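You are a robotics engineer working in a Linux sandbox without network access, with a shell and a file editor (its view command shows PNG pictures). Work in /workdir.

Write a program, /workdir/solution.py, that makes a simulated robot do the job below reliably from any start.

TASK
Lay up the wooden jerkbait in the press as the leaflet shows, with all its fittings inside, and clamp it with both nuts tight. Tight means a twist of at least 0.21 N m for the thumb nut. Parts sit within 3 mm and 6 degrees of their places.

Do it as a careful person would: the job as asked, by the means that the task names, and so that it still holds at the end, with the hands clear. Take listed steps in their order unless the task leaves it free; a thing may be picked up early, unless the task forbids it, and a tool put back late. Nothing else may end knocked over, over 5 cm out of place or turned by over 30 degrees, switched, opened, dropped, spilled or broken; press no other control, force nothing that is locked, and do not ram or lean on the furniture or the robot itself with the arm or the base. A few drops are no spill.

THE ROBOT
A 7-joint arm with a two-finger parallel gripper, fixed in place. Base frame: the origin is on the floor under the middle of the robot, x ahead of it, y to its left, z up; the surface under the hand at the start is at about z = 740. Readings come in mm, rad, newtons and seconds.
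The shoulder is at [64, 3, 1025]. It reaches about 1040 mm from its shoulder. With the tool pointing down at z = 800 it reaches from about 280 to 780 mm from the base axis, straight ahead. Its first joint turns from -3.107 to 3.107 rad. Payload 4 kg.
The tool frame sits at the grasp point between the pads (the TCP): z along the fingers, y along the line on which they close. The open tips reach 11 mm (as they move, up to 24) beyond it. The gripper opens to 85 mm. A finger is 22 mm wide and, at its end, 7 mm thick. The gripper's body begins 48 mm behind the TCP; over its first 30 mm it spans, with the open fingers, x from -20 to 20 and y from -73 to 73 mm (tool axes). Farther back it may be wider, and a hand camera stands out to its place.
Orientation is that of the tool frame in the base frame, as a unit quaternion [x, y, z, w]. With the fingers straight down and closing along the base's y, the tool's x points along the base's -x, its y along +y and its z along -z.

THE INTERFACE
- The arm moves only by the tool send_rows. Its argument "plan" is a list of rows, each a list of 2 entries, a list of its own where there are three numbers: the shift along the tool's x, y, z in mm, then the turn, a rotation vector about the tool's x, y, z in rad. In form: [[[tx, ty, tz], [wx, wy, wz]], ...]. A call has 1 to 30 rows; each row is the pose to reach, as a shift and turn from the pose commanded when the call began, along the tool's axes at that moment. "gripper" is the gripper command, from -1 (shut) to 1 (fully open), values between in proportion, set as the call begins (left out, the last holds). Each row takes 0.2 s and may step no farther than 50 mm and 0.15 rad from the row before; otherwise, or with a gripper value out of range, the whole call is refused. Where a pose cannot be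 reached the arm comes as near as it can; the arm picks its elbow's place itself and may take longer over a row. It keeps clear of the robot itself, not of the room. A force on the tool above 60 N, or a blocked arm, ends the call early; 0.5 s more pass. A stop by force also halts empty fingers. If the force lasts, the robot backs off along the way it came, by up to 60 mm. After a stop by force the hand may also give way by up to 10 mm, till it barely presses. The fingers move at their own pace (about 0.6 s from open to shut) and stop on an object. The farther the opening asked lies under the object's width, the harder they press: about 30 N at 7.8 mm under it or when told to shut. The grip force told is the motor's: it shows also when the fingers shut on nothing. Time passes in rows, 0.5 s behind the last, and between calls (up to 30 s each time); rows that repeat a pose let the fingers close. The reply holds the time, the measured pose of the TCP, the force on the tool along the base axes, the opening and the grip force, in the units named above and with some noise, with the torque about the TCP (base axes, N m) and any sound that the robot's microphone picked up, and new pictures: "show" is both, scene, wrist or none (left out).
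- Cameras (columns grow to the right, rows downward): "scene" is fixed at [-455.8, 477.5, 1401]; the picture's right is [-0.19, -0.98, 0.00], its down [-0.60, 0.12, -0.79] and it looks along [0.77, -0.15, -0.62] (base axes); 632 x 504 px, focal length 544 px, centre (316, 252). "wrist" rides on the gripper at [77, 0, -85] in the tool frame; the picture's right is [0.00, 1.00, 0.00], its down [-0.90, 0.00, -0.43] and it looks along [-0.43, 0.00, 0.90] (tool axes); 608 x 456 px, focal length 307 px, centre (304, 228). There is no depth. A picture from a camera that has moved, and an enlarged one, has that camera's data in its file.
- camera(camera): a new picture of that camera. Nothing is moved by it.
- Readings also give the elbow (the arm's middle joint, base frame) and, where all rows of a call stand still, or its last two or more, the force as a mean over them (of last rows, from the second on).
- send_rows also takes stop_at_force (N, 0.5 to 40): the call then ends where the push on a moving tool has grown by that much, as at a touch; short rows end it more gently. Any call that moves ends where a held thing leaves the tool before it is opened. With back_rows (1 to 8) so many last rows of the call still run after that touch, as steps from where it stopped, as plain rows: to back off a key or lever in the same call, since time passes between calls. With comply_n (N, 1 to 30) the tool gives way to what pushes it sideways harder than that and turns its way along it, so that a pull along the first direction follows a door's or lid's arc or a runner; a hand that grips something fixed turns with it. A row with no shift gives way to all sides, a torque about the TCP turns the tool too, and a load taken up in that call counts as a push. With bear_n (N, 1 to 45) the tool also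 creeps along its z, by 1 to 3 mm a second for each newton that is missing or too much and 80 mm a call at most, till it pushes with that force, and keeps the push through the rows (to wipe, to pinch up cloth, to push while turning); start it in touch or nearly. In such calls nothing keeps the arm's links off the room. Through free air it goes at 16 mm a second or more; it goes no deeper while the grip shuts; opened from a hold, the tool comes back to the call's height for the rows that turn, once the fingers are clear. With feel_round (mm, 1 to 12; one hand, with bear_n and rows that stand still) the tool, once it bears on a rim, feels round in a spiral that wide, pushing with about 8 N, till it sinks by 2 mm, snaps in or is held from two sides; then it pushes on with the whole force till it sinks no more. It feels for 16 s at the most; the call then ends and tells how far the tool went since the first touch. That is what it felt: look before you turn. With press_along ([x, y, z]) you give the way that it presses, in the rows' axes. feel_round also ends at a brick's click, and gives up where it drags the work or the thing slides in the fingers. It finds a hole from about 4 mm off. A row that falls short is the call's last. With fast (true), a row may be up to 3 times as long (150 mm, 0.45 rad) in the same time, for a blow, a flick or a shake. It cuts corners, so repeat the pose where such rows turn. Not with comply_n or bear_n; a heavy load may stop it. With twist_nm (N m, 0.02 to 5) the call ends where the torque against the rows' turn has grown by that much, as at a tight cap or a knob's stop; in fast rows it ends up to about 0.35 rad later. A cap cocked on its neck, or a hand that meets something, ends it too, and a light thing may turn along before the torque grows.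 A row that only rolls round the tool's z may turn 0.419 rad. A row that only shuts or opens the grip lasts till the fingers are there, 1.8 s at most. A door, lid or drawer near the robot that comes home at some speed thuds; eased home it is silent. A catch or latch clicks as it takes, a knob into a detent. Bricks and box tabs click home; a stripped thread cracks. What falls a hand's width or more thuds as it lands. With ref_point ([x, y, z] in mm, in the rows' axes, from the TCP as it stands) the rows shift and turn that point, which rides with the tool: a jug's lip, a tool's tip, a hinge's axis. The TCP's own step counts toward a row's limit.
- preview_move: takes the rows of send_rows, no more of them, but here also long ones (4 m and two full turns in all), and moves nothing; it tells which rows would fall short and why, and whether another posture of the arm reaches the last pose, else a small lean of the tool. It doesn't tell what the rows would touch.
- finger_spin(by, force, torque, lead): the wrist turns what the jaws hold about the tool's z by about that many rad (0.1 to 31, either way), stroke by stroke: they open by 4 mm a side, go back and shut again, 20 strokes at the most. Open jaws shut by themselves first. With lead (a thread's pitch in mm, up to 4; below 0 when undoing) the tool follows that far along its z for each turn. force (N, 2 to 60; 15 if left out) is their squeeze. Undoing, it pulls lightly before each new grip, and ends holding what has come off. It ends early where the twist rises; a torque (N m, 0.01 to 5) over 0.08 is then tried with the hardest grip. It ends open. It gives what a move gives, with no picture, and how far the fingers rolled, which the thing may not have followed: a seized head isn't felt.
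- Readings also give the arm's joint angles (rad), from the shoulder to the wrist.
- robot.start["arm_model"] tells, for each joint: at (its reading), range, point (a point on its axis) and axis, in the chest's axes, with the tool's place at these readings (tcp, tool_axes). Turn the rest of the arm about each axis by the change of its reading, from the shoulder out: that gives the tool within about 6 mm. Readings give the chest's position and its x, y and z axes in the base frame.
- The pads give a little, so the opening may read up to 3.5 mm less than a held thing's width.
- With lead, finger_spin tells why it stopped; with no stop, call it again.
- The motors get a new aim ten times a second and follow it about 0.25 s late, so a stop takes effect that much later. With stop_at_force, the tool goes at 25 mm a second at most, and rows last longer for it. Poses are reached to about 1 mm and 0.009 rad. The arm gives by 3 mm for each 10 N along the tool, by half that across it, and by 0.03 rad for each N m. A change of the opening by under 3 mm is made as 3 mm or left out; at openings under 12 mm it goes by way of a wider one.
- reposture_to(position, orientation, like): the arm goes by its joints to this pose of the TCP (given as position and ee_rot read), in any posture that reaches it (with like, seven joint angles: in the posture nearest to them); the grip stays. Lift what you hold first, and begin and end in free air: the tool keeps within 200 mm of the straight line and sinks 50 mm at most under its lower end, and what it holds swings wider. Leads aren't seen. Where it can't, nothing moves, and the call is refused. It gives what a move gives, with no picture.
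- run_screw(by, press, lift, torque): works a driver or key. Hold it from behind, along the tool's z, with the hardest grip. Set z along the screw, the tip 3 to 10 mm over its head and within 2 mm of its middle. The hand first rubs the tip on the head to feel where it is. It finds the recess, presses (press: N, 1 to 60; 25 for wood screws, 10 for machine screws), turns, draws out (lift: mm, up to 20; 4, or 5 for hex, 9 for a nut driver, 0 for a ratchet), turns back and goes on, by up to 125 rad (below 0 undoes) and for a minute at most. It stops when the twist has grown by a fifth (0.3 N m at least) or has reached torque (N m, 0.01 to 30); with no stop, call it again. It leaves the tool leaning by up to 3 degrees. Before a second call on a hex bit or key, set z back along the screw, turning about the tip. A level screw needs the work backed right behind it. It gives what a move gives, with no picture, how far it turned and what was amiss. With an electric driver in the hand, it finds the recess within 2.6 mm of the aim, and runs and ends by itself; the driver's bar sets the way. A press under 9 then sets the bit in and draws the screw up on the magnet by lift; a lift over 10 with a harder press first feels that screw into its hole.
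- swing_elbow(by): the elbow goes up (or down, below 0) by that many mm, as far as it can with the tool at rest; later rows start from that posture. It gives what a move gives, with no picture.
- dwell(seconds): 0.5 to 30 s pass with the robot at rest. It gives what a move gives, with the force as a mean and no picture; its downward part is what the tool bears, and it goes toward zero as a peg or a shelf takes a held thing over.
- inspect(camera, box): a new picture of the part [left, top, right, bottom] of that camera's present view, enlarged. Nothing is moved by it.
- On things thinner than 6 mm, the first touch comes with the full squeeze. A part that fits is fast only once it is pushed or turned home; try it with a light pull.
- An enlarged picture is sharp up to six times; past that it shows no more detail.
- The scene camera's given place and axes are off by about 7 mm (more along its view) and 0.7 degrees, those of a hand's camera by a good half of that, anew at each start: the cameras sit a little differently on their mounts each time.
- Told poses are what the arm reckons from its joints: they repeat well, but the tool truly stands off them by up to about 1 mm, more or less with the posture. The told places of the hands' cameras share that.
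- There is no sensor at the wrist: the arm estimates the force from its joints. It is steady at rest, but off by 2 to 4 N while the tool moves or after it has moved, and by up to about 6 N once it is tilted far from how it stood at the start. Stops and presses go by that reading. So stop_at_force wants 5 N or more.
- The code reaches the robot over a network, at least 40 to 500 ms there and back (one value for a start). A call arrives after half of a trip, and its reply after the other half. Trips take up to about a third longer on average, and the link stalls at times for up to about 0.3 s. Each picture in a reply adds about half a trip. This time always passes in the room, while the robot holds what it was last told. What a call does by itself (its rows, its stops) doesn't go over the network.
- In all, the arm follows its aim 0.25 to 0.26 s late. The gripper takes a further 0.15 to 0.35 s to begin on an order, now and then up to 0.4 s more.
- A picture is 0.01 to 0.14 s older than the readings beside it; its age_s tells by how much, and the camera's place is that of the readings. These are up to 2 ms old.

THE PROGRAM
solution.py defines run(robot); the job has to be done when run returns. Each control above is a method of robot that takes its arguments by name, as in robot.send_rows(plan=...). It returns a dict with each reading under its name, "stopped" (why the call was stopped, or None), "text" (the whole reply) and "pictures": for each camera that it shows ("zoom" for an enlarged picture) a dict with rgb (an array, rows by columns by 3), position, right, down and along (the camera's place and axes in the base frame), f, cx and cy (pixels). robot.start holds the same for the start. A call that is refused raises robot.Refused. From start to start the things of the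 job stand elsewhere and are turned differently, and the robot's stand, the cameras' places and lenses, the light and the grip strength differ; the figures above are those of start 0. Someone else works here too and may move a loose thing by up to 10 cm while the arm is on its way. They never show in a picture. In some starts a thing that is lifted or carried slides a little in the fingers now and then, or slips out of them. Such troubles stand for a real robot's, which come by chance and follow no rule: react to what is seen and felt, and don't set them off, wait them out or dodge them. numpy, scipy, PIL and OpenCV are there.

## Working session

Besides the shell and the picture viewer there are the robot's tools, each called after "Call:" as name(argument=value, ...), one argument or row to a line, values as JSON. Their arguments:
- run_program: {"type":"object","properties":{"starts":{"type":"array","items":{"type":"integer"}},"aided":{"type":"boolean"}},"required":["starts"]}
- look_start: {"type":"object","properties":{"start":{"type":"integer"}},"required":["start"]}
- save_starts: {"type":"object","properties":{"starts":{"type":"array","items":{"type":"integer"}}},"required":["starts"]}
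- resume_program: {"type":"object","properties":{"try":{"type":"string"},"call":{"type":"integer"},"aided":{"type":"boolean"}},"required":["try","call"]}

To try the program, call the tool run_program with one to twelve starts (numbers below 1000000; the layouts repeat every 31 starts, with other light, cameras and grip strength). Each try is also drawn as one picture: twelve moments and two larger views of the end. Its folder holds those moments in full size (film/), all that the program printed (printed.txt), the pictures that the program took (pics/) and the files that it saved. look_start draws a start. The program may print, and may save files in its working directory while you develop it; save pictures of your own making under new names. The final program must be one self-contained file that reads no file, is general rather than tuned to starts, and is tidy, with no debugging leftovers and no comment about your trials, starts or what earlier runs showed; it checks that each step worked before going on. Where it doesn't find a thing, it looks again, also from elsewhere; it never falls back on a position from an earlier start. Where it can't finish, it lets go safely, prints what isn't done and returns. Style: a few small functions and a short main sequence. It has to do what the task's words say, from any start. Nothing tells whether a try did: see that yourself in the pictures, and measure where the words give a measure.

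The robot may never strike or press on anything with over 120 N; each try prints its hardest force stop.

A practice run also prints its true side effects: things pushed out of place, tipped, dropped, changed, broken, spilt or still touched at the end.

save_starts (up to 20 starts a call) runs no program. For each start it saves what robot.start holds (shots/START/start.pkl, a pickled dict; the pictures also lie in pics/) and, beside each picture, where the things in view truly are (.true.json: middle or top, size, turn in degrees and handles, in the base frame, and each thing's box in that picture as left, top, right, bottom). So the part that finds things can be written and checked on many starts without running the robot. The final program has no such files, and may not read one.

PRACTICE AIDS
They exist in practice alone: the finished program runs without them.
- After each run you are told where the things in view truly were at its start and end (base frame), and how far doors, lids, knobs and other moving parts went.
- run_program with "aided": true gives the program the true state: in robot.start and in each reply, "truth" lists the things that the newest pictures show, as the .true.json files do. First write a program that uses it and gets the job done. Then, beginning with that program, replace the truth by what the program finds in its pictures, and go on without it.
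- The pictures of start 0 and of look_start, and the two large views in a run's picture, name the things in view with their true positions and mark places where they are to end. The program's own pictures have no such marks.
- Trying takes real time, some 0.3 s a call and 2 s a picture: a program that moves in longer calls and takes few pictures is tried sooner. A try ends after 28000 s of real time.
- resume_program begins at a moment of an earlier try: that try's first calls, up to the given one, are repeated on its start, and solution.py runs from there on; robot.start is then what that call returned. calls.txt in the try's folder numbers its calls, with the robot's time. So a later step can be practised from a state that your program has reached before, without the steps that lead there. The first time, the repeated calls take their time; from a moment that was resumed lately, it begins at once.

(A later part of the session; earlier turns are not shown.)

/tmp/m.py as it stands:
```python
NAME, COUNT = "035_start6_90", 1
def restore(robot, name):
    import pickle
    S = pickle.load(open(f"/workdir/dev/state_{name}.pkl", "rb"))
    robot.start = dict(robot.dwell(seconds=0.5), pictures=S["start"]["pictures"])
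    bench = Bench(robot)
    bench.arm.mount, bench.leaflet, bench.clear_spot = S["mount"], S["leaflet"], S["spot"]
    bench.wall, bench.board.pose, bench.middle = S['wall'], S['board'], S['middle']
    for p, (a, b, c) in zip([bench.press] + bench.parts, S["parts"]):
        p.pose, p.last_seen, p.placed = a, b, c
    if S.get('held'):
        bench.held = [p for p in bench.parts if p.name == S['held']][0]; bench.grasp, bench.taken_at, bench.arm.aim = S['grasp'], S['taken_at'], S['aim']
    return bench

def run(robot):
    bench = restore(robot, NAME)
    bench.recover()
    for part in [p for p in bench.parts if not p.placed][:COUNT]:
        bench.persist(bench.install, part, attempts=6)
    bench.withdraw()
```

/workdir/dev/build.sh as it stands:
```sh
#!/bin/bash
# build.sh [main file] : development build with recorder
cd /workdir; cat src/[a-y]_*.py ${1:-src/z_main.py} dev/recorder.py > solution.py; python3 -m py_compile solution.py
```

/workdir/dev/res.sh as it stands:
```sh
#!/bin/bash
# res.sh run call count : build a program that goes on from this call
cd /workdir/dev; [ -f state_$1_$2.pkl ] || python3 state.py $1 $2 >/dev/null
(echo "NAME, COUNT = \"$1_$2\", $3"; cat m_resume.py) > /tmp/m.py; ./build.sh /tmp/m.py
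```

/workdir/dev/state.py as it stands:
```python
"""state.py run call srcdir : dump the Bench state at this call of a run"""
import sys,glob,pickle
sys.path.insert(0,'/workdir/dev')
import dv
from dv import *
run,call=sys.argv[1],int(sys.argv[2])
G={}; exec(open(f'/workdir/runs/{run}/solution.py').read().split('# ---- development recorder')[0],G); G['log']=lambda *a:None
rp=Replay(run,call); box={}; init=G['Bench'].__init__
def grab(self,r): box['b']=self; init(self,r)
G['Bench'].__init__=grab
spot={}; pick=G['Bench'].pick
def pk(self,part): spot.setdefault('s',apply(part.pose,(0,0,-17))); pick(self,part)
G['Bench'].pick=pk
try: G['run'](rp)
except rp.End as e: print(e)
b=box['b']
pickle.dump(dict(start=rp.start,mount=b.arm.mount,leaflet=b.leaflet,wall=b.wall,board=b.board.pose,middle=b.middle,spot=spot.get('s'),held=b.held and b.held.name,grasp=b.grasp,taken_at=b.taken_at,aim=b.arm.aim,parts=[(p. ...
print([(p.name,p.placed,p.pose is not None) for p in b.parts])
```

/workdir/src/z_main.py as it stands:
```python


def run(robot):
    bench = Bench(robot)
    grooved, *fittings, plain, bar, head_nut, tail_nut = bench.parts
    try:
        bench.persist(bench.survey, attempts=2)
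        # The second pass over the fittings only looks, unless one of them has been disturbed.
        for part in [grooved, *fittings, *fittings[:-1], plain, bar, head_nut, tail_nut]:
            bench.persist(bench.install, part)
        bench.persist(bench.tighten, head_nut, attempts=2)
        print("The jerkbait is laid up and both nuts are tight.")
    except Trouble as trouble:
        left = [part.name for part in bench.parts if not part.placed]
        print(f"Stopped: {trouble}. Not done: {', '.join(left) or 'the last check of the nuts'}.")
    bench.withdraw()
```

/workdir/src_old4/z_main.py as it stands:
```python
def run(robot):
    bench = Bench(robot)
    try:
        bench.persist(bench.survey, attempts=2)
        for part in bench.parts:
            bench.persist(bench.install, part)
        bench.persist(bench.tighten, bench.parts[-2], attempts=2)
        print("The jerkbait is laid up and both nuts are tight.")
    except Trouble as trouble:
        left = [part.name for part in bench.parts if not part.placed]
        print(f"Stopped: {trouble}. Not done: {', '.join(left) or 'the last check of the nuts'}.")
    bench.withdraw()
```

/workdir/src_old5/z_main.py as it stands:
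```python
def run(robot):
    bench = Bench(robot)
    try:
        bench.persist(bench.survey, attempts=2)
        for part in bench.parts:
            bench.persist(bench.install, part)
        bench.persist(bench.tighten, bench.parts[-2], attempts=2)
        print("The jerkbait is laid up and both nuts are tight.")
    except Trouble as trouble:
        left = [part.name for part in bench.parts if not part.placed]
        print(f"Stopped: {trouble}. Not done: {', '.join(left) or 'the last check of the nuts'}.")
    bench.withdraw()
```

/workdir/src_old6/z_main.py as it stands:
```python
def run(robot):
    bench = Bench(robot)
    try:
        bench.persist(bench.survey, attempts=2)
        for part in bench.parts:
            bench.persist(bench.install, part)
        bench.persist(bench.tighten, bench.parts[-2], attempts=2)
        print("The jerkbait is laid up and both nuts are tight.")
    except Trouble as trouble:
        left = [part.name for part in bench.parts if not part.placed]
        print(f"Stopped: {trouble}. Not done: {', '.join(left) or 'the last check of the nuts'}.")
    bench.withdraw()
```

```bash
cd /workdir && sed -n 1,290p src/f_job.py
```

```text
# ---------------------------------------------------------------- the job

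CARRY = TABLE + 140     # the height of the TCP on the way
WALL_MARGIN = 20.0
TIPS = 13.0             # the opening for work with the finger tips
LEAD = 1.25             # of the studs' thread
TWIST = 0.3             # N m on the nuts
STALLS = 5              # the twist is read with noise: it has to be felt so many times running


class Bench:
    """The arm and all that it knows about the table."""

    def __init__(self, robot):
        self.arm = Arm(robot)
        self.press, self.board, self.parts = bill_of_parts()
        self.leaflet = np.empty((0, 3))
        self.wall = at(y=-2000)     # its y axis points into the room
        self.held = self.grasp = self.taken_at = None
        self.clear_spot = None      # where the first half has lain
        eye = robot.start["pictures"]["scene"]
        self.middle = eye["position"] + eye["along"] * (TABLE + 50 - eye["position"][2]) / eye["along"][2]

    # ------------------------------------------------------------ moving and looking

    def wall_gap(self, tool):
        """How far the hand, the wrist and the load stay from the wall."""
        points = [*np.concatenate(hand_corners(50))] + ([apply(inv(self.grasp), self.held.points)] if self.held else [])
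        return apply(inv(self.wall) @ tool, np.vstack(points))[:, 1].min()

    def travel(self, goal):
        """Up, across over everything on the table, and down, always off the wall."""
        start = self.arm.aim
        far = norm(goal[:3, 3] - start[:3, 3]) > 170 or norm(turn_of(inv(goal) @ start)) > 0.3
        margin = min(self.wall_gap(start), WALL_MARGIN)
        self.arm.move(*[at(z=CARRY - T[2, 3]) @ T for T in (start, goal) if far and T[2, 3] < CARRY], goal,
                      adjust=lambda T: at(*max(margin - self.wall_gap(T), 0) * self.wall[:3, 1]) @ T)

    def past_load(self, view):
        """Blank out of a view what the hand holds."""
        if self.held and not isinstance(self.held, Harness):
            points = self.held.points
            view.hide(apply(self.arm.tool @ inv(self.grasp), points + 1.5 * unit(points - points.mean(0))))
        return view

    def watch(self, points, zoom=1.5):
        """An enlarged view of these points and what is round them."""
        centre = points.mean(0)
        box = self.arm.box_round(np.vstack([centre + (points - centre) * zoom, centre - 18, centre + 18]))
        return self.arm.look(box)

    def watch_from_two_sides(self, tool, points, zoom=1.5):
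        """Two pictures of these points, from either side of the way in to the tool pose."""
        stands = [within_reach(above(tool, x, y)) for x, y in [(-15, 65), (-15, -65), (-75, 0), (0, 35), (0, -35)]]
        obstacles = self.obstacles([self.held])
        stands = [T for T in stands if clearance(T, 85, obstacles) > 12] + [above(tool)]
        pair = max(itertools.combinations_with_replacement(stands, 2), key=lambda pair: norm(pair[0] - pair[1]))
        views = []
        for T in sorted(pair, key=lambda T: norm(T - self.arm.aim)):
            self.travel(T)
            views.append(self.past_load(self.watch(points, zoom)))
        return views

    def look_down_on(self, spots, zoom):
        """Sharp pictures of the table from above each (azimuth, radius)."""
        views = []
        for az, r in spots:
            self.travel(from_polar(az, np.clip(r - 90, 400, 610), TABLE + 275) @ pitched(0.5 if r > 640 else 0.42))
            views += [self.past_load(view) for view in self.arm.look_in_tiles(zoom)]
        return views

    def sweep(self, shift=0.0, zoom=2):
        az, r = azimuth(self.middle) + shift, radius(self.middle)
        spots = [(az + 0.75, r + 120), (az + 0.38, r + 100), (az - 0.04, 580), (az - 0.42, 600), (az - 0.78, 580)]
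        return self.look_down_on(spots, zoom)

    def look_round(self, centre, spread, zoom=2):
        az, r = azimuth(centre), radius(centre)
        return self.look_down_on([(az - spread / r, r + spread), (az + spread / r, r + spread), (az, r - spread)], zoom)

    # ------------------------------------------------------------ finding

    def search(self, parts, views, centre, reach, effort=1):
        """Look for the parts in these views; returns all sightings."""
        areas = {cell: Area(views, centre, reach + 100 * (cell > 1), cell) for cell in {part.cell for part in parts}}
        found = [entry for part in parts for entry in sightings(part, areas[part.cell], self.vacant, effort)]
        self.assign(found)
        return found

    def assign(self, found, lenience=0.0):
        """Give each part its best sighting at a place that no other part has."""
        for score, T, part in sorted(found, key=lambda entry: -entry[0]):
            if part.pose is None and score > part.least - lenience and self.vacant(part, T):
                part.pose = T
                log("found", part.name, round(score, 2), T[:3, 3], round(tilt(T), 2))

    def vacant(self, part, T):
        """Whether the part could be at this pose, given where the other things are."""
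        if part.host is None:
            return True
        points = apply(T, part.points)
        on_leaflet = (norm(self.leaflet[:, :2] - points[:, :2].mean(0), axis=1) < 10).any()
        if on_leaflet or points[:, 2].min() < TABLE - 4:
            return False
        if part.symmetric and self.press.pose is not None:
            x, y, z = apply(inv(self.press.pose) @ T, part.points.mean(0))
            if abs(x) < 115 and abs(y) < 36 and z < -9:
                return False
        rivals = [other for other in self.parts if other.pose is not None and other.symmetric == part.symmetric
                  and (other.symmetric or not other.placed)]
        return all(norm(other.pose[:3, 3] - T[:3, 3]) > (other.width + part.width) / 2.5 for other in rivals)

    def find(self, part):
        """Look for a part from above where it was, then farther round, then all over the table."""
        near = self.middle if part.last_seen is None else part.last_seen
        found, zoom = [], 2 + part.symmetric
        log("find", part.name, near)
        for look, centre, reach in [(lambda: self.look_round(near, 50, zoom), near, 200),
                                    (lambda: self.look_round(near, 130, zoom), near, 330),
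                                    (lambda: self.sweep(0.15, zoom), self.middle, 520)]:
            found += self.search([part], look(), centre, reach, effort=3)
            if part.pose is not None:
                return
        self.assign(found, lenience=part.least - 0.3)
        if part.pose is None:
            raise Trouble(f"I can't find the {part.name}")

    def survey(self):
        """Find the press, then all round it, and last the small parts on their board."""
        self.arm.unwind()
        self.travel(from_polar(azimuth(self.middle), 440, TABLE + 260))
        self.arm.calibrate()
        self.find(self.press)
        self.middle, self.press.pose = self.press.pose[:3, 3], None
        views, large = self.sweep(), [part for part in self.parts if not part.symmetric]
        self.search([self.press, self.board, *large], views, self.middle, 560)
        for part in (self.press, self.board):
            if part.pose is None:
                self.find(part)
        self.find_wall(views)
        self.find_leaflet(views)
        fittings, small = self.board.pose[:3, 3], [part for part in self.parts if part.symmetric]
        for part in small:
            part.lose(fittings)
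        views = views[8:] + self.look_round(fittings, 60)
        self.board.pose = fit(views, BOARD_EDGES, self.board.pose, self.board.slack)
        self.search(small, views, fittings, 280)
        for part in self.parts:
            if part.pose is not None:
                part.seen_at(part.pose)

    def find_wall(self, views):
        """The wall stands on the outermost line that runs back from the table's front edge, beyond the board."""
        yaws = azimuth(self.middle) + np.arange(-0.6, 0.6, 0.015)
        guesses = Area(views, self.middle, 900, 3.0).candidates(TABLE_CORNER, at(z=TABLE), yaws, 16)
        fits = [fit(views, TABLE_CORNER, T, (10, 10, 1, 0.001, 0.001, 0.03), 6) for T in guesses]
        seen = [T for T in fits if min(support(views, edges, T, 0.7) for edges in (TABLE_CORNER, WALL_FOOT)) > 0.35
                and (inv(T) @ self.board.pose)[1, 3] > 160]
        self.wall = max(seen, key=lambda T: (inv(T) @ self.board.pose)[1, 3], default=self.wall)
        log("wall", self.wall[:3, 3], apply(inv(self.wall), self.middle), (inv(self.wall) @ self.board.pose)[:2, 3])

    def find_leaflet(self, views):
        """The leaflet stands behind the press, and the hand has to stay off it."""
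        az, r = azimuth(self.press.pose[:3, 3]), radius(self.press.pose[:3, 3])
        for turn in (-0.15, 0.15):
            self.travel(from_polar(az + turn, 540, TABLE + 275) @ pitched(0.85))
            views = views + [self.arm.look()]
        area = Area(views, from_polar(az, r + 200, 0)[:3, 3], 330, 2.0)
        lines = area.candidates(LEAFLET_FOOT, at(z=TABLE), az - np.pi / 2 + np.arange(-0.7, 0.7, 0.015), 100)
        behind = [T for T in lines if -400 < (inv(T) @ self.press.pose)[1, 3] < -60][:10]
        guesses = [max((T @ at(x) for x in range(-210, 211, 15)), key=lambda T: support(views, LEAFLET_EDGES, T, 5))
                   for T in behind]
        fits = [fit(views, LEAFLET_EDGES, T, (15, 10, 1, 0.001, 0.001, 0.05), 10) for T in guesses]
        T = max(fits, key=lambda T: support(views, LEAFLET_EDGES, T, 0.5), default=self.press.pose)
        score = support(views, LEAFLET_EDGES, T, 0.5)
        log("leaflet", round(score, 2), T[:3, 3])
        if score > Part.least:
            self.leaflet = apply(T, LEAFLET_SHEET)

    def confirm(self, part, views, edges):
        """Correct where a part is thought to be, or give its place up if the views don't show it there."""
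        score, T = refine(part, views, part.pose, edges)
        log("  confirm", part.name, round(score, 2), "shift",  T[:3, 3] - part.pose[:3, 3], "at", T[:3, 3], "tilt", round(tilt(T), 3), "colour", round(off_colour(part, views, T), 2))
        if score - off_colour(part, views, T) < part.least or support(views[-1:], edges, T) < 0.4 * score:
            part.doubt()
            if part.symmetric:
                self.assign(sightings(part, Area(views, T[:3, 3], 50, part.cell), self.vacant, 3), lenience=-0.1)
            raise Trouble(f"the {part.name} is not where I expected it")
        part.seen_at(T)

    def locate(self, host, views, edges):
        """Measure the press, with all that is in it, by these edges of the press or the grooved half."""
        score, T = refine(host, views, host.pose, edges, slack=(8, 8, 0.5, 0.01, 0.01, 0.1))
        log("  host", host.name, round(score, 2), round(support(views[-1:], edges, T), 2), "shift", T[:3, 3] - host.pose[:3, 3], "at", T[:3, 3], "tilt", round(tilt(T), 3))
        seen = score > host.least and abs(T[2, 3] - FACE) < 5
        if seen:
            self.shift_press(T @ inv(host.pose))
        return seen

    def shift_press(self, change):
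        for part in [self.press] + [part for part in self.parts if part.placed]:
            part.pose = change @ part.pose

    def find_press_again(self):
        """With the lure in it the press looks the same from both ends; it has turned the shorter way."""
        press, before = self.press, self.press.pose
        press.lose(before[:3, 3])
        try:
            self.find(press)
            change = press.pose @ inv(before)
        finally:
            press.pose = before
        if change[0, 0] < 0 and self.parts[0].placed:
            change = change @ before @ at(yaw=np.pi) @ inv(before)
        self.shift_press(change)

    # ------------------------------------------------------------ planning

    def obstacles(self, but):
        return np.vstack([self.leaflet] + [apply(part.pose, part.points) for part in [self.press] + self.parts
                                           if part.pose is not None and part not in but])

    def things_round(self, part):
        """The points that the hand has to miss on its way to the part; what the part lies on doesn't count."""
        tops, centre = apply(self.board.pose, BOARD_TOPS), part.centre()
        others = self.obstacles([part, part.host] if isinstance(part, Harness) else [part])
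        points = np.vstack([others, tops[norm(tops - centre, axis=1) < 45]])
        return points[(points[:, 2] > part.heights().min() + 2) | (norm(points - centre, axis=1) > 45)]

    def best_seat(self, part, grasp, seats=None):
        """Of the ways in which the part may go in, the easiest with this grasp, and its awkwardness."""
        obstacles = self.obstacles([part, part.host]) if isinstance(part, Peg) else self.leaflet
        options = [(awkwardness(part.tool_at(seat, grasp), part.width + 5, obstacles), seat)
                   for seat in seats or part.seats()]
        return min(options, key=lambda option: option[0])

    def choose_grasp(self, part):
        """The easiest grasp, if any, counting how it will do at the press; a fallen part may be set aside first."""
        obstacles, at_press, best = self.things_round(part), {}, (np.inf, (part.pose, None))
        detour = 11 if part.symmetric and tilt(part.pose) > 0.25 else np.inf
        for T in part.equal_poses():
            for grasp in part.grasps(T):
                tool = T @ grasp
                cost = awkwardness(tool, part.opening(grasp), obstacles) + part.handicap(grasp)
                cost += sum(resemblance(tool, earlier) for earlier in part.tried)
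                if cost < best[0]:
                    cost += 30 * (min(self.wall_gap(tool), self.wall_gap(above(tool))) < WALL_MARGIN / 2)
                    kind = (grasp[2] if part.symmetric else grasp).round(2).tobytes()
                    if kind not in at_press:
                        at_press[kind] = min(self.best_seat(part, part.squeezed(grasp))[0], detour)
                    best = min(best, (cost + at_press[kind], (T, grasp)), key=lambda option: option[0])
        part.pose, grasp = best[1]
        return grasp

    def touching(self, part):
        """The easiest tool pose with the finger tips on the part's back."""
        back, obstacles = (*part.centre()[:2], part.heights().max()), self.things_round(part)
        tools = [at(*back, yaw) @ DOWN @ pitched(a) @ at(z=-tip_depth(TIPS)) for yaw in turns(12) for a in (0, 0.3)]
        tool = min(tools, key=lambda T: awkwardness(T, TIPS, obstacles))
        if awkwardness(tool, TIPS, obstacles) == np.inf or self.wall_gap(tool) < WALL_MARGIN:
            part.doubt()
            raise Trouble(f"I can't get at the {part.name}")
        return tool

    # ------------------------------------------------------------ picking and placing

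    def size_up(self, part):
        """Look closely at the part from where the hand will set off for it; returns the views."""
        grasp = self.choose_grasp(part)
        tool = self.touching(part) if grasp is None else part.pose @ grasp
        log("pick", part.name, to_polar(tool), "grasp", None if grasp is None else (grasp[:3, 3], round(float(tilt(grasp)), 2)))
        self.arm.grip(part.opening(inv(part.pose) @ tool) if part.symmetric else 85)
        part.tried.append(tool)
        views = self.watch_from_two_sides(tool, apply(part.pose, part.points))
        part.tried.pop()
        self.confirm(part, views, part.edges)
        return views

    def draw_free(self, part):
        """With the finger tips on its back, draw a part away from what it lies against."""
        arm, tool, points = self.arm, self.touching(part), apply(part.pose, part.points)
        others = self.things_round(part)
        distance = cKDTree(others[others[:, 2] > points[:, 2].min() + 2, :2]).query
        shift = max((at(25 * np.cos(a), 25 * np.sin(a)) for a in turns(16)),
                    key=lambda T: distance(apply(T, points)[:, :2])[0].min())
        arm.grip(TIPS)
        self.travel(above(tool))
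        arm.move(at(z=10) @ tool)
        if arm.feel_to(at(z=-3) @ tool, 6) < 9:
            arm.move(shift @ arm.aim, step=3, bear_n=8)
```

```bash
cd /workdir && sed -n 290,570p src/f_job.py
```

```text
            arm.move(shift @ arm.aim, step=3, bear_n=8)
            part.seen_at(shift @ part.pose)
        log("  drawn", shift[:2, 3], arm.reply["force"])

    def pick(self, part):
        arm = self.arm
        arm.keep_posture()
        views = self.size_up(part)
        grasp = self.choose_grasp(part)
        if grasp is None:
            self.draw_free(part)
            raise Trouble(f"I can't get the fingers round the {part.name}")
        body = apply(inv(grasp), part.points)
        close = at(z=body[abs(body[:, 0]) < 25, 2].min() - tip_depth(part.width) - 8)
        arm.grip(part.opening(grasp))
        tool = part.pose @ grasp
        part.tried.append(tool)
        self.travel(above(tool))
        if arm.feel_to(tool @ close, 12, 10) < 3:
            self.confirm(part, views + [self.watch(apply(part.pose, part.points))], part.edges)
            tool = part.pose @ grasp
            arm.move(tool @ close)
            if arm.feel_to(tool, 8, 3) > 1.2 and part.symmetric:
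                arm.move(at(z=0.5) @ arm.tool)
        self.grasp, self.taken_at = part.squeezed(inv(part.pose) @ arm.tool), arm.aim
        if not (part.bite(self.grasp) > part.least_bite and self.take(part)):
            raise Trouble(f"I get no hold of the {part.name}")
        if self.clear_spot is None:
            self.clear_spot = apply(part.pose, (0, 0, -17))
        arm.move(above(tool), step=25)

    def take(self, part):
        """Shut the fingers and lift a little; True if the part comes along freely."""
        arm = self.arm
        self.grasp[:3, 3] -= self.grasp[:3, 1] * (self.grasp[:3, 3] @ self.grasp[:3, 1])
        arm.grip(0)
        log("  width", arm.width, arm.reply["finger_force"])
        if self.grips(part) and not arm.move(at(z=15) @ arm.aim, step=5, stop_at_force=15):
            self.held = part
        return self.held is part

    def grips(self, part):
        width = part.span(self.grasp)
        return max(width - 3.6, 0.3 * width) < self.arm.width < width + 1.5

    def check_load(self, *also):
        """See that the part is still in the hand, and how it sits there; returns the view."""
        part, arm = self.held, self.arm
        if not self.grips(part):
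            raise Trouble(f"the {part.name} has left the fingers")
        view = self.watch(np.vstack([apply(arm.tool @ inv(self.grasp), part.points), *also]))
        self.grasp = part.squeezed(regauge(part, view, arm.tool, self.grasp))
        return self.past_load(view)

    def line_up(self, part):
        """Carry the part to the press and look at its seat; returns the seat and the views."""
        for _ in range(3):
            cost, seat = self.best_seat(part, self.grasp)
            if cost == np.inf:
                raise Trouble(f"I can't reach the place of the {part.name} with this grasp")
            tool, target = part.tool_at(seat, self.grasp, part.entry), apply(part.host.pose @ seat, part.points)
            log("place", part.name, to_polar(tool))
            views = self.watch_from_two_sides(tool, target, 4 if part.symmetric else 1.5)
            if self.locate(part.host, views, part.landmarks):
                return seat, views
            self.find_press_again()
        raise Trouble(f"I can't make out the place of the {part.name}")

    def insert(self, part, seat, views, nudge):
        """Lower the part into its seat, looking on the way at how it sits in the hand; True if it went in."""
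        arm = self.arm
        self.check_load()
        if self.best_seat(part, self.grasp, [seat])[0] == np.inf:
            return False
        arm.move(above(part.tool_at(seat, self.grasp, part.entry)), part.tool_at(seat, self.grasp, part.entry + 25))
        arm.move(part.tool_at(seat, self.grasp, part.entry + 8), step=8)
        view = self.check_load(apply(part.host.pose @ seat, part.points))
        if tilt(arm.tool @ inv(self.grasp)) > 0.2:
            return False
        self.locate(part.host, views + [view], part.landmarks)
        aimed = seat @ at(*nudge * unit(np.cross(self.grasp[:3, 1], UP)))
        arm.move(part.tool_at(aimed, self.grasp, part.entry + 3))
        if arm.feel_to(part.tool_at(aimed, self.grasp), 10) > max(2.7, part.entry / 3):
            return False
        if isinstance(part, Nut):
            self.start_on_thread(part)
            return self.has_caught(part)
        if isinstance(part, Peg):
            grasp = self.grasp
            self.check_load()
            if tilt(arm.tool @ inv(self.grasp)) > 0.2:
                return False
            self.grasp = grasp
        return True

    def place(self, part):
        """Put the part in; where it meets a rim or swings in the fingers, begin again, a little to either side."""
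        for nudge in (0, 0, 1.5, -1.5):
            if part.symmetric and self.best_seat(part, self.grasp)[0] == np.inf:
                return self.set_aside()
            if self.insert(part, *self.line_up(part), nudge):
                return self.let_go()
            self.arm.move(at(z=25) @ self.arm.aim, step=10)
        raise Trouble(f"the {part.name} won't go in")

    def set_down(self, tool):
        arm = self.arm
        arm.move(at(z=25) @ arm.aim, step=10)
        self.travel(above(tool))
        arm.move(at(z=15) @ tool)
        arm.feel_to(tool, 8)
        self.let_go()

    def set_aside(self):
        """Lay the held part where there is room to take it anew, aslant to the arm."""
        part, obstacles = self.held, self.obstacles([self.held])
        T = self.taken_at @ inv(self.grasp)
        foot = np.r_[T[:2, 3], apply(T, part.points)[:, 2].min()]
        aslant = azimuth(self.clear_spot) + np.pi / 4 - np.arctan2(T[1, 2], T[0, 2])
        goals = [at(*self.clear_spot, aslant + yaw) @ at(*-foot) @ self.taken_at for yaw in turns(4)]
        self.set_down(min(goals, key=lambda T: awkwardness(T, 30, obstacles)))

    def let_go(self):
        part, arm = self.held, self.arm
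        part.seen_at(arm.tool @ inv(self.grasp))
        self.held = None
        arm.grip(max(part.span(self.grasp) + 5, TIPS))
        arm.move(at(z=15) @ arm.aim, above(arm.aim), step=15)

    def check(self, part):
        """Look whether the part sits in its place."""
        seat = part.nearest_seat()
        az, r = azimuth(seat[:3, 3]), radius(seat[:3, 3])
        tool = from_polar(az, r - 10, seat[2, 3] + 30) @ pitched(0.45 if r > 720 else 0.3)
        views = self.watch_from_two_sides(tool, apply(seat, part.points), 3 if part.symmetric else 1.2)
        self.locate(part.host, views, PLATE_EDGES if part.host is self.press else part.landmarks)
        part.pose = max(part.pose, part.nearest_seat(), key=lambda T: refine(part, views, T, part.showing)[0])
        self.confirm(part, views, part.showing)
        log("CHECK", part.name, round(part.offset(), 2), (inv(part.host.pose @ part.seat) @ part.pose)[:3, 3])
        return part.sits()

    def coax(self, harness):
        """Stroke a wire that lies beside its grooves into them with the finger tips."""
        arm, seat = self.arm, harness.nearest_seat()
        turned = min((seat @ at(2, yaw=yaw) @ DOWN for yaw in (0, np.pi)), key=lambda T: abs(to_polar(T)[3]))
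        tool = at(z=1.6 + tip_depth(TIPS)) @ turned
        arm.grip(TIPS)
        self.travel(above(tool))
        arm.move(at(z=8) @ tool)
        arm.feel_to(tool, 6)
        for x, y in [(0, 9), (0, -9), (0, 0), (-24, 0), (24, 0), (0, 0), (0, 9), (0, -9), (0, 0)]:
            arm.move(tool @ at(x, y), step=4, stop_at_force=12)
        arm.move(above(tool), step=15)

    # ------------------------------------------------------------ the nuts

    def stroke(self, nut, poses):
        """Turn the nut through these tool poses, following its thread; True if the twist soon stopped the wrist."""
        arm, start, room = self.arm, self.arm.tool, max(nut.over_seat()[2, 3], 0)

        def sunk(angle):
            return at(z=-min(LEAD * angle / (2 * np.pi), room))

        stopped = arm.follow([sunk(k * NOTCH) @ T for k, T in enumerate(poses)], twist_nm=TWIST)
        angle = -turn_of(arm.tool @ inv(start))[2]
        nut.pose = sunk(angle) @ nut.pose
        log("  stroke", round(angle, 2), stopped, round(room, 1), arm.width, np.array(arm.reply["joint angles"][:3]))
        return stopped and angle < 0.8

    def start_on_thread(self, nut):
        """Give the nut its first turn, as far as the hand is free to."""
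        nut.pose = at(z=-1) @ self.arm.tool @ inv(self.grasp)
        centre, tool = nut.pose[:3, 3], nut.pose @ self.grasp
        poses = (at(*centre, -k * NOTCH) @ at(*-centre) @ tool for k in range(10))
        free = itertools.takewhile(lambda T: reachable(T) and clearance(T, 40, self.leaflet) > 5, poses)
        self.stroke(nut, list(free) or [self.arm.aim])

    def has_caught(self, nut):
        """The nut is on the thread if it stands square on its stud, or else if it holds against a light pull."""
        self.check_load()
        nut.pose = self.arm.tool @ inv(self.grasp)
        square = norm(nut.over_seat()[:3, 3] - nut.release * UP) < 2.2 and tilt(nut.pose) < 0.1
        log("  caught", nut.over_seat()[:3, 3], round(tilt(nut.pose), 3))
        return square or self.arm.move(at(z=6) @ self.arm.aim, step=1, stop_at_force=7)

    def swing_to(self, poses, goal):
        """Go along an arc of poses, from the nearest one to the one with this index."""
        here = int(np.argmin([norm(turn_of(inv(T) @ self.arm.aim)) for T in poses]))
        way = np.linspace(here, goal, abs(goal - here) + 1).round().astype(int)
        self.arm.follow([poses[k] for k in (*way, goal)])

    def tighten(self, nut):
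        """Run the nut down, stroke by stroke, until it has stopped the wrist several times running."""
        arm = self.arm
        nut.pose = nut.host.pose @ nut.seat @ at(z=nut.over_seat()[2, 3])
        pitch = max((0, 0.15, 0.3, 0.42), key=lambda pitch: len(nut.arc(pitch)) - 12 * pitch)
        poses = nut.arc(pitch)
        if len(poses) < 5:
            raise Trouble(f"I have no room to turn the {nut.name}")
        arm.keep_posture()
        arm.grip(nut.width + 10)
        self.travel(above(poses[len(poses) // 2]))
        if arm.feel_to(poses[len(poses) // 2], 8, 8) > 3:
            raise Trouble(f"the fingers don't get down beside the {nut.name}")
        stalls = 0
        for _ in range(25 + 400 // len(poses)):
            poses = nut.arc(pitch)
            self.swing_to(poses, 0)
            arm.grip(0)
            if not self.grips(nut):
                raise Trouble(f"the {nut.name} is not on its stud")
            stalls = stalls + 1 if self.stroke(nut, poses) else 0
            arm.grip(nut.width + 10)
            if stalls == STALLS:
                self.swing_to(poses, len(poses) // 2)
                return arm.move(above(arm.aim), step=25)
        raise Trouble(f"the {nut.name} doesn't get tight")

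    # ------------------------------------------------------------ the steps of the leaflet

    def finish(self, part):
        """Do what is left to do for a part that is at its place; True if it then sits."""
        sits = self.check(part)
        if isinstance(part, Nut) and part.on_stud():
            self.tighten(part)
        elif isinstance(part, Harness) and not sits and part.offset() < 10:
            self.coax(part)
        else:
            return sits
        return self.check(part)

    def install(self, part):
        """Bring the part into its place and see that it is there."""
        if part.pose is None:
            self.find(part)
        for _ in range(3):
            part.placed = part.offset() < 15 and self.finish(part)
            if part.placed:
                return
            self.pick(part)
            self.place(part)
        raise Trouble(f"the {part.name} does not sit in its place")

    def recover(self):
        """Lay what is still held back where it came from, open the hand and rise."""
        arm, part = self.arm, self.held
        for again in (False, True):
            if self.held and self.grips(part):
                if again:
                    arm.unwind()
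                with contextlib.suppress(Trouble):
                    self.set_down(self.taken_at)
        if self.held:
            self.held = None
            part.lose(arm.tool[:3, 3])
        with contextlib.suppress(Trouble):
            arm.grip(max(arm.width + 5, 14))
            if arm.aim[2, 3] < CARRY - 40:
                arm.move(at(z=15) @ arm.aim, above(arm.aim), step=15)
        arm.keep_posture()

    def persist(self, step, *arguments, attempts=12):
        """Do a step, starting it afresh after any trouble."""
        for attempt in range(attempts):
            try:
                return step(*arguments)
            except Trouble as trouble:
                log("TROUBLE", trouble)
                self.recover()
                if attempt == attempts - 1:
                    raise

    def withdraw(self):
        with contextlib.suppress(Trouble):
            self.travel(from_polar(azimuth(self.arm.aim[:3, 3]), 430, TABLE + 280))
```

```bash
cd /workdir && cat dev/m_resume.py dev/recorder.py dev/summ.sh dev/m_drop.py; dev/res.sh 035_start8 240 1; wc -l solution.py
```

```text
def restore(robot, name):
    import pickle
    S = pickle.load(open(f"/workdir/dev/state_{name}.pkl", "rb"))
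    robot.start = dict(robot.dwell(seconds=0.5), pictures=S["start"]["pictures"])
    bench = Bench(robot)
    bench.arm.mount, bench.leaflet, bench.clear_spot = S["mount"], S["leaflet"], S["spot"]
    bench.wall, bench.board.pose, bench.middle = S['wall'], S['board'], S['middle']
    for p, (a, b, c) in zip([bench.press] + bench.parts, S["parts"]):
        p.pose, p.last_seen, p.placed = a, b, c
    if S.get('held'):
        bench.held = [p for p in bench.parts if p.name == S['held']][0]; bench.grasp, bench.taken_at, bench.arm.aim = S['grasp'], S['taken_at'], S['aim']
    return bench

def run(robot):
    bench = restore(robot, NAME)
    bench.recover()
    for part in [p for p in bench.parts if not p.placed][:COUNT]:
        bench.persist(bench.install, part, attempts=6)
    bench.withdraw()


# ---- development recorder
import pickle as _pickle, traceback as _traceback, time as _time
class _Recorder:
    def __init__(self, robot):
        self._robot, self.Refused, self.start, self._f = robot, robot.Refused, robot.start, open("rec.pkl", "wb")
        self.n = 0
        _pickle.dump(robot.start, self._f)
    def __getattr__(self, name):
        def call(**kw):
            self.n += 1
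            try:
                r = getattr(self._robot, name)(**kw)
            except self.Refused as e:
                _pickle.dump((name, kw, str(e)), self._f); self._f.flush(); raise
            c = dict(r); c["pictures"] = {k: {a: b for a, b in p.items() if a != "rgb"} for k, p in (r.get("pictures") or {}).items()}
            _pickle.dump((name, kw, c), self._f); self._f.flush()
            return r
        return call
_run = run
def run(robot):
    global log
    rec = _Recorder(robot); f = open("log.txt", "w")
    def log(*a): print(f"[{rec.n}]", *a, file=f, flush=True)
    np.set_printoptions(suppress=True, precision=2, linewidth=200)
    try: _run(rec)
    except Exception: _traceback.print_exc(limit=-3); _traceback.print_exc(file=f); f.flush()
    print("calls", rec.n, "cpu", round(_time.process_time()))
#!/bin/bash
for d in /workdir/runs/$1_*; do echo "== $(basename $d): $(grep CHECK $d/log.txt | sed -E 's/.*CHECK [a-z ]+ ([0-9.]+) .*/\1/' | tr '\n' ' ')"; grep "TROUBLE\|\] find\|Error" $d/log.txt | cut -c1-130 | sed -E 's/^\[[0-9]+\] (TROUBLE I can.t get at)/\1/' | uniq; done

def run(robot):
    bench = Bench(robot); arm = bench.arm
    rng = np.random.default_rng(int(abs(robot.start["pictures"]["scene"]["position"][0]) * 100))
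    bench.survey()
    follow, box = arm.follow, {}
    def dropping(poses, **options):
        if bench.held and box.get("rows") is not None and "gripper" not in options:
            if box["rows"] < len(poses):
                k, box["rows"] = box["rows"], None
                if k: follow(poses[:k])
                w = arm.width; log("DROP", bench.held.name, arm.tool[:3, 3])
                arm.grip(min(w + 14, 85)); follow([arm.aim] * 3); arm.grip(0)
                raise Trouble("test drop")
            box["rows"] -= len(poses)
        return follow(poses, **options)
    arm.follow = dropping
    finish = bench.finish
    bench.finish = lambda p: (bench.check(p) or p.on_stud()) if isinstance(p, Nut) else finish(p)
    out = []
    for part in bench.parts:
        box["rows"] = int(rng.integers(4, 36))
        try: bench.persist(bench.install, part, attempts=5); out.append("+")
        except Trouble as e:
            out.append(f"[{part.name}]"); log("FAILED", part.name)
            if part.name in ("grooved half", "clamp bar", "plain half"): break
    print("".join(out)); bench.withdraw()
1580 solution.py
```

Call:
resume_program(
  try="035_start8",
  call=240,
  aided=true,
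)

```text
start 8: the program ran to its end; ended at 430 s after 64 calls; force stops 0; side effects: none; picture: runs/037_start8/film.png
truly, at the start (base frame, mm): glue press middle [367.0, 458.0, 777.0], turned -112.0 degrees; grooved lure half middle [141.0, 576.0, 757.0], turned -41.0 degrees; wire harness middle [242.0, 690.0, 762.0], turned -41.0 degrees; large lead weight middle [536.0, 216.0, 759.0], turned -148.0 degrees; medium lead weight middle [628.0, 216.0, 759.0], turned 76.0 degrees; small lead weight middle [695.0, 163.0, 759.0], turned 67.0 degrees; red rattle middle [669.0, 176.0, 759.0], turned -139.0 degrees; beech dowel middle [649.0, 248.0, 759.0], turned 173.0 degrees; beech dowel middle [642.0, 288.0, 759.0], turned 86.0 degrees; plain lure half middle [194.0, 636.0, 757.0], turned -41.0 degrees; clamp bar middle [756.0, 161.0, 763.0], turned 53.0 degrees; thumb nut middle [595.0, 269.0, 757.0], turned 85.0 degrees; thumb nut middle [707.0, 232.0, 757.0], turned -141.0 degrees; weights board middle [656.0, 184.0, 747.0], turned -35.0 degrees; jerkbait leaflet middle [718.0, 602.0, 873.0], turned -46.0 degrees
truly, at the end (base frame, mm): glue press middle [367.0, 458.0, 777.0], turned -112.0 degrees; grooved lure half middle [368.0, 456.0, 763.0], turned -112.0 degrees; wire harness middle [352.0, 463.0, 770.0], turned -112.0 degrees; large lead weight middle [536.0, 216.0, 759.0], turned -148.0 degrees; medium lead weight middle [374.0, 504.0, 774.0], turned -106.0 degrees; small lead weight middle [695.0, 163.0, 759.0], turned 67.0 degrees; red rattle middle [669.0, 176.0, 759.0], turned -139.0 degrees; beech dowel middle [649.0, 248.0, 759.0], turned 173.0 degrees; beech dowel middle [642.0, 288.0, 759.0], turned 86.0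 degrees; plain lure half middle [194.0, 636.0, 757.0], turned -41.0 degrees; clamp bar middle [756.0, 161.0, 763.0], turned 53.0 degrees; thumb nut middle [595.0, 269.0, 757.0], turned 85.0 degrees; thumb nut middle [707.0, 232.0, 757.0], turned -141.0 degrees; jerkbait board middle [197.0, 639.0, 750.0], turned -41.0 degrees
calls 64 cpu 7
```

```bash
cd /workdir && cut -c1-170 runs/037_start8/log.txt; dev/res.sh 035_start11 345 1
```

```text
[2] find medium weight [608.5 252.2 880.1]
[32] found medium weight 0.63 [607.99 251.08 758.2 ] 0.17
[32] pick medium weight [  0.42 604.62 783.23  -1.21  -0.16  -0.04] grasp (array([ 5.66, -5.66, 24.05]), 0.0)
[37]   confirm medium weight 0.8 shift [0.2  1.97 1.53] at [608.2  253.05 759.74] tilt 0.001 colour 0.0
[40]   feel None short 0.12 [0.5, -1.1, 1.6]
[41]   confirm medium weight 0.76 shift [ 0.   -0.   -0.27] at [608.2  253.05 759.47] tilt 0.001 colour 0.05
[43]   feel None short -0.31 [0.6, 0.9, 2.1]
[44]   width 11.5 25.7
[46] place medium weight [  1.03 595.7  806.2    1.2    0.01   0.  ]
[50]   host grooved half 0.82 0.75 shift [ 0.49 -0.2   0.18] at [367.67 455.89 772.65] tilt 0.0
[51]   in hand 1.0 0.66 moved [ 0.56 -0.02  1.02] [-0.75  7.12 -0.02]
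[54]   in hand 1.0 0.7 moved [ 0.2   0.   -0.14] [-0.55  4.38 -0.01]
[54]   host grooved half 0.8 0.42 shift [-0.    0.02 -0.01] at [367.67 455.91 772.64] tilt 0.0
[56]   feel None short 0.24 [0.0, -1.3, 1.7]
[57]   in hand 1.0 0.57 moved [ 0.03  0.01 -0.34] [ -0.34 -19.07   0.07]
[63]   host grooved half 0.73 0.68 shift [-0.66  0.24 -0.45] at [367.01 456.15 772.18] tilt 0.0
[63]   confirm medium weight 0.81 shift [-0.8   0.13 -0.13] at [373.1  503.57 774.22] tilt 0.0 colour 0.0
[63] CHECK medium weight 0.21 [-0.17  0.11  0.04]
```

Call:
resume_program(
  try="035_start11",
  call=345,
  aided=true,
)

```text
start 11: the program ran to its end; ended at 581 s after 135 calls; force stops 0; side effects: none; picture: runs/038_start11/film.png
truly, at the start (base frame, mm): glue press middle [334.0, 407.0, 777.0], turned -26.0 degrees; grooved lure half middle [-45.0, 607.0, 757.0], turned 155.0 degrees; wire harness middle [108.0, 708.0, 762.0], turned -29.0 degrees; large lead weight middle [582.0, 259.0, 759.0], turned -158.0 degrees; medium lead weight middle [688.0, 169.0, 759.0], turned 9.0 degrees; small lead weight middle [546.0, 177.0, 759.0], turned -95.0 degrees; red rattle middle [609.0, 238.0, 759.0], turned 158.0 degrees; beech dowel middle [563.0, 230.0, 759.0], turned 154.0 degrees; beech dowel middle [394.0, 181.0, 759.0], turned 88.0 degrees; plain lure half middle [72.0, 645.0, 757.0], turned -29.0 degrees; clamp bar middle [551.0, 51.0, 763.0], turned -43.0 degrees; thumb nut middle [532.0, 290.0, 757.0], turned -68.0 degrees; thumb nut middle [580.0, 200.0, 757.0], turned -43.0 degrees; jerkbait board middle [75.0, 649.0, 750.0], turned -29.0 degrees
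truly, at the end (base frame, mm): glue press middle [334.0, 407.0, 777.0], turned -26.0 degrees; grooved lure half middle [335.0, 408.0, 763.0], turned -26.0 degrees; wire harness middle [327.0, 393.0, 770.0], turned -26.0 degrees; large lead weight middle [318.0, 400.0, 774.0], turned 175.0 degrees; medium lead weight middle [288.0, 416.0, 774.0], turned 42.0 degrees; small lead weight middle [341.0, 391.0, 774.0], turned -116.0 degrees; red rattle middle [609.0, 238.0, 759.0], turned 158.0 degrees; beech dowel middle [563.0, 230.0, 759.0], turned 154.0 degrees; beech dowel middle [394.0, 181.0, 759.0], turned 88.0 degrees; plain lure half middle [72.0, 645.0, 757.0], turned -29.0 degrees; clamp bar middle [551.0, 51.0, 763.0], turned -43.0 degrees; thumb nut middle [532.0, 290.0, 757.0], turned -68.0 degrees; thumb nut middle [580.0, 200.0, 757.0], turned -43.0 degrees; jerkbait board middle [75.0, 649.0, 750.0], turned -29.0 degrees; jerkbait leaflet middle [546.0, 649.0, 873.0], turned -59.0 degrees; weights board middle [539.0, 170.0, 747.0], turned -43.0 degrees
calls 135 cpu 17
```

```bash
cd /workdir && cut -c1-150 runs/038_start11/log.txt | grep -v "feel\|in hand"; dev/build.sh; wc -l solution.py
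```

```text
[2] find small weight [342.2 389.8 880.8]
[32] found small weight 0.58 [350.91 361.87 764.11] 0.07
[32] pick small weight [  0.89 464.31 798.38   0.15  -0.    -0.  ] grasp None
[37]   confirm small weight 0.57 shift [-1.37 -0.84 -1.96] at [349.55 361.03 762.14] tilt 0.15 colour 0.27
[37] TROUBLE the small weight is not where I expected it
[38] find small weight [342.2 389.8 880.8]
[68] found small weight 0.54 [335.21 394.01 774.72] 1.55
[68] pick small weight [  0.95 481.27 802.6    1.67   0.3    0.03] grasp None
[73]   confirm small weight 0.73 shift [-0.64  0.18  1.87] at [334.56 394.19 776.59] tilt 1.553 colour 0.0
[77]   confirm small weight 0.68 shift [ 0.06 -0.21 -0.72] at [334.62 393.98 775.87] tilt 1.547 colour 0.0
[80] TROUBLE I get no hold of the small weight
[82] pick small weight [  0.94 482.13 795.91  -1.37  -0.     0.  ] grasp (array([-20.27,   0.02,  -9.51]), 1.55)
[88]   confirm small weight 0.68 shift [ 0.24 -0.42  1.31] at [334.85 393.57 777.19] tilt 1.559 colour 0.0
[92]   confirm small weight 0.74 shift [0.01 0.03 0.04] at [334.86 393.6  777.23] tilt 1.559 colour 0.0
[95]   width 9.1 34.1
[103] pick small weight [  1.76 602.89 770.42  -0.81  -0.76  -0.73] grasp (array([-15.99,   0.05,  19.67]), 0.5)
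[108]   confirm small weight 0.83 shift [-0.38 -0.62 -0.17] at [-44.51 607.04 753.98] tilt 1.561 colour 0.0
[112]   confirm small weight 0.83 shift [-0.09 -0.07  0.03] at [-44.59 606.96 754.01] tilt 1.559 colour 0.0
[115]   width 9.1 33.7
[117] place small weight [  0.91 479.52 802.15  -1.64   0.5   -0.03]
[121]   host grooved half 0.8 0.76 shift [0.18 0.   0.17] at [334.93 407.12 772.15] tilt 0.0
[125]   host grooved half 0.79 0.63 shift [ 0.02 -0.03  0.09] at [334.95 407.09 772.24] tilt 0.0
[134]   host grooved half 0.77 0.72 shift [-0.24  0.51  0.09] at [334.71 407.6  772.33] tilt 0.0
[134]   confirm small weight 0.87 shift [-0.46  0.59 -6.97] at [340.91 391.1  774.34] tilt 0.0 colour 0.0
[134] CHECK small weight 0.44 [-0.19  0.4   0.01]
1576 solution.py
```

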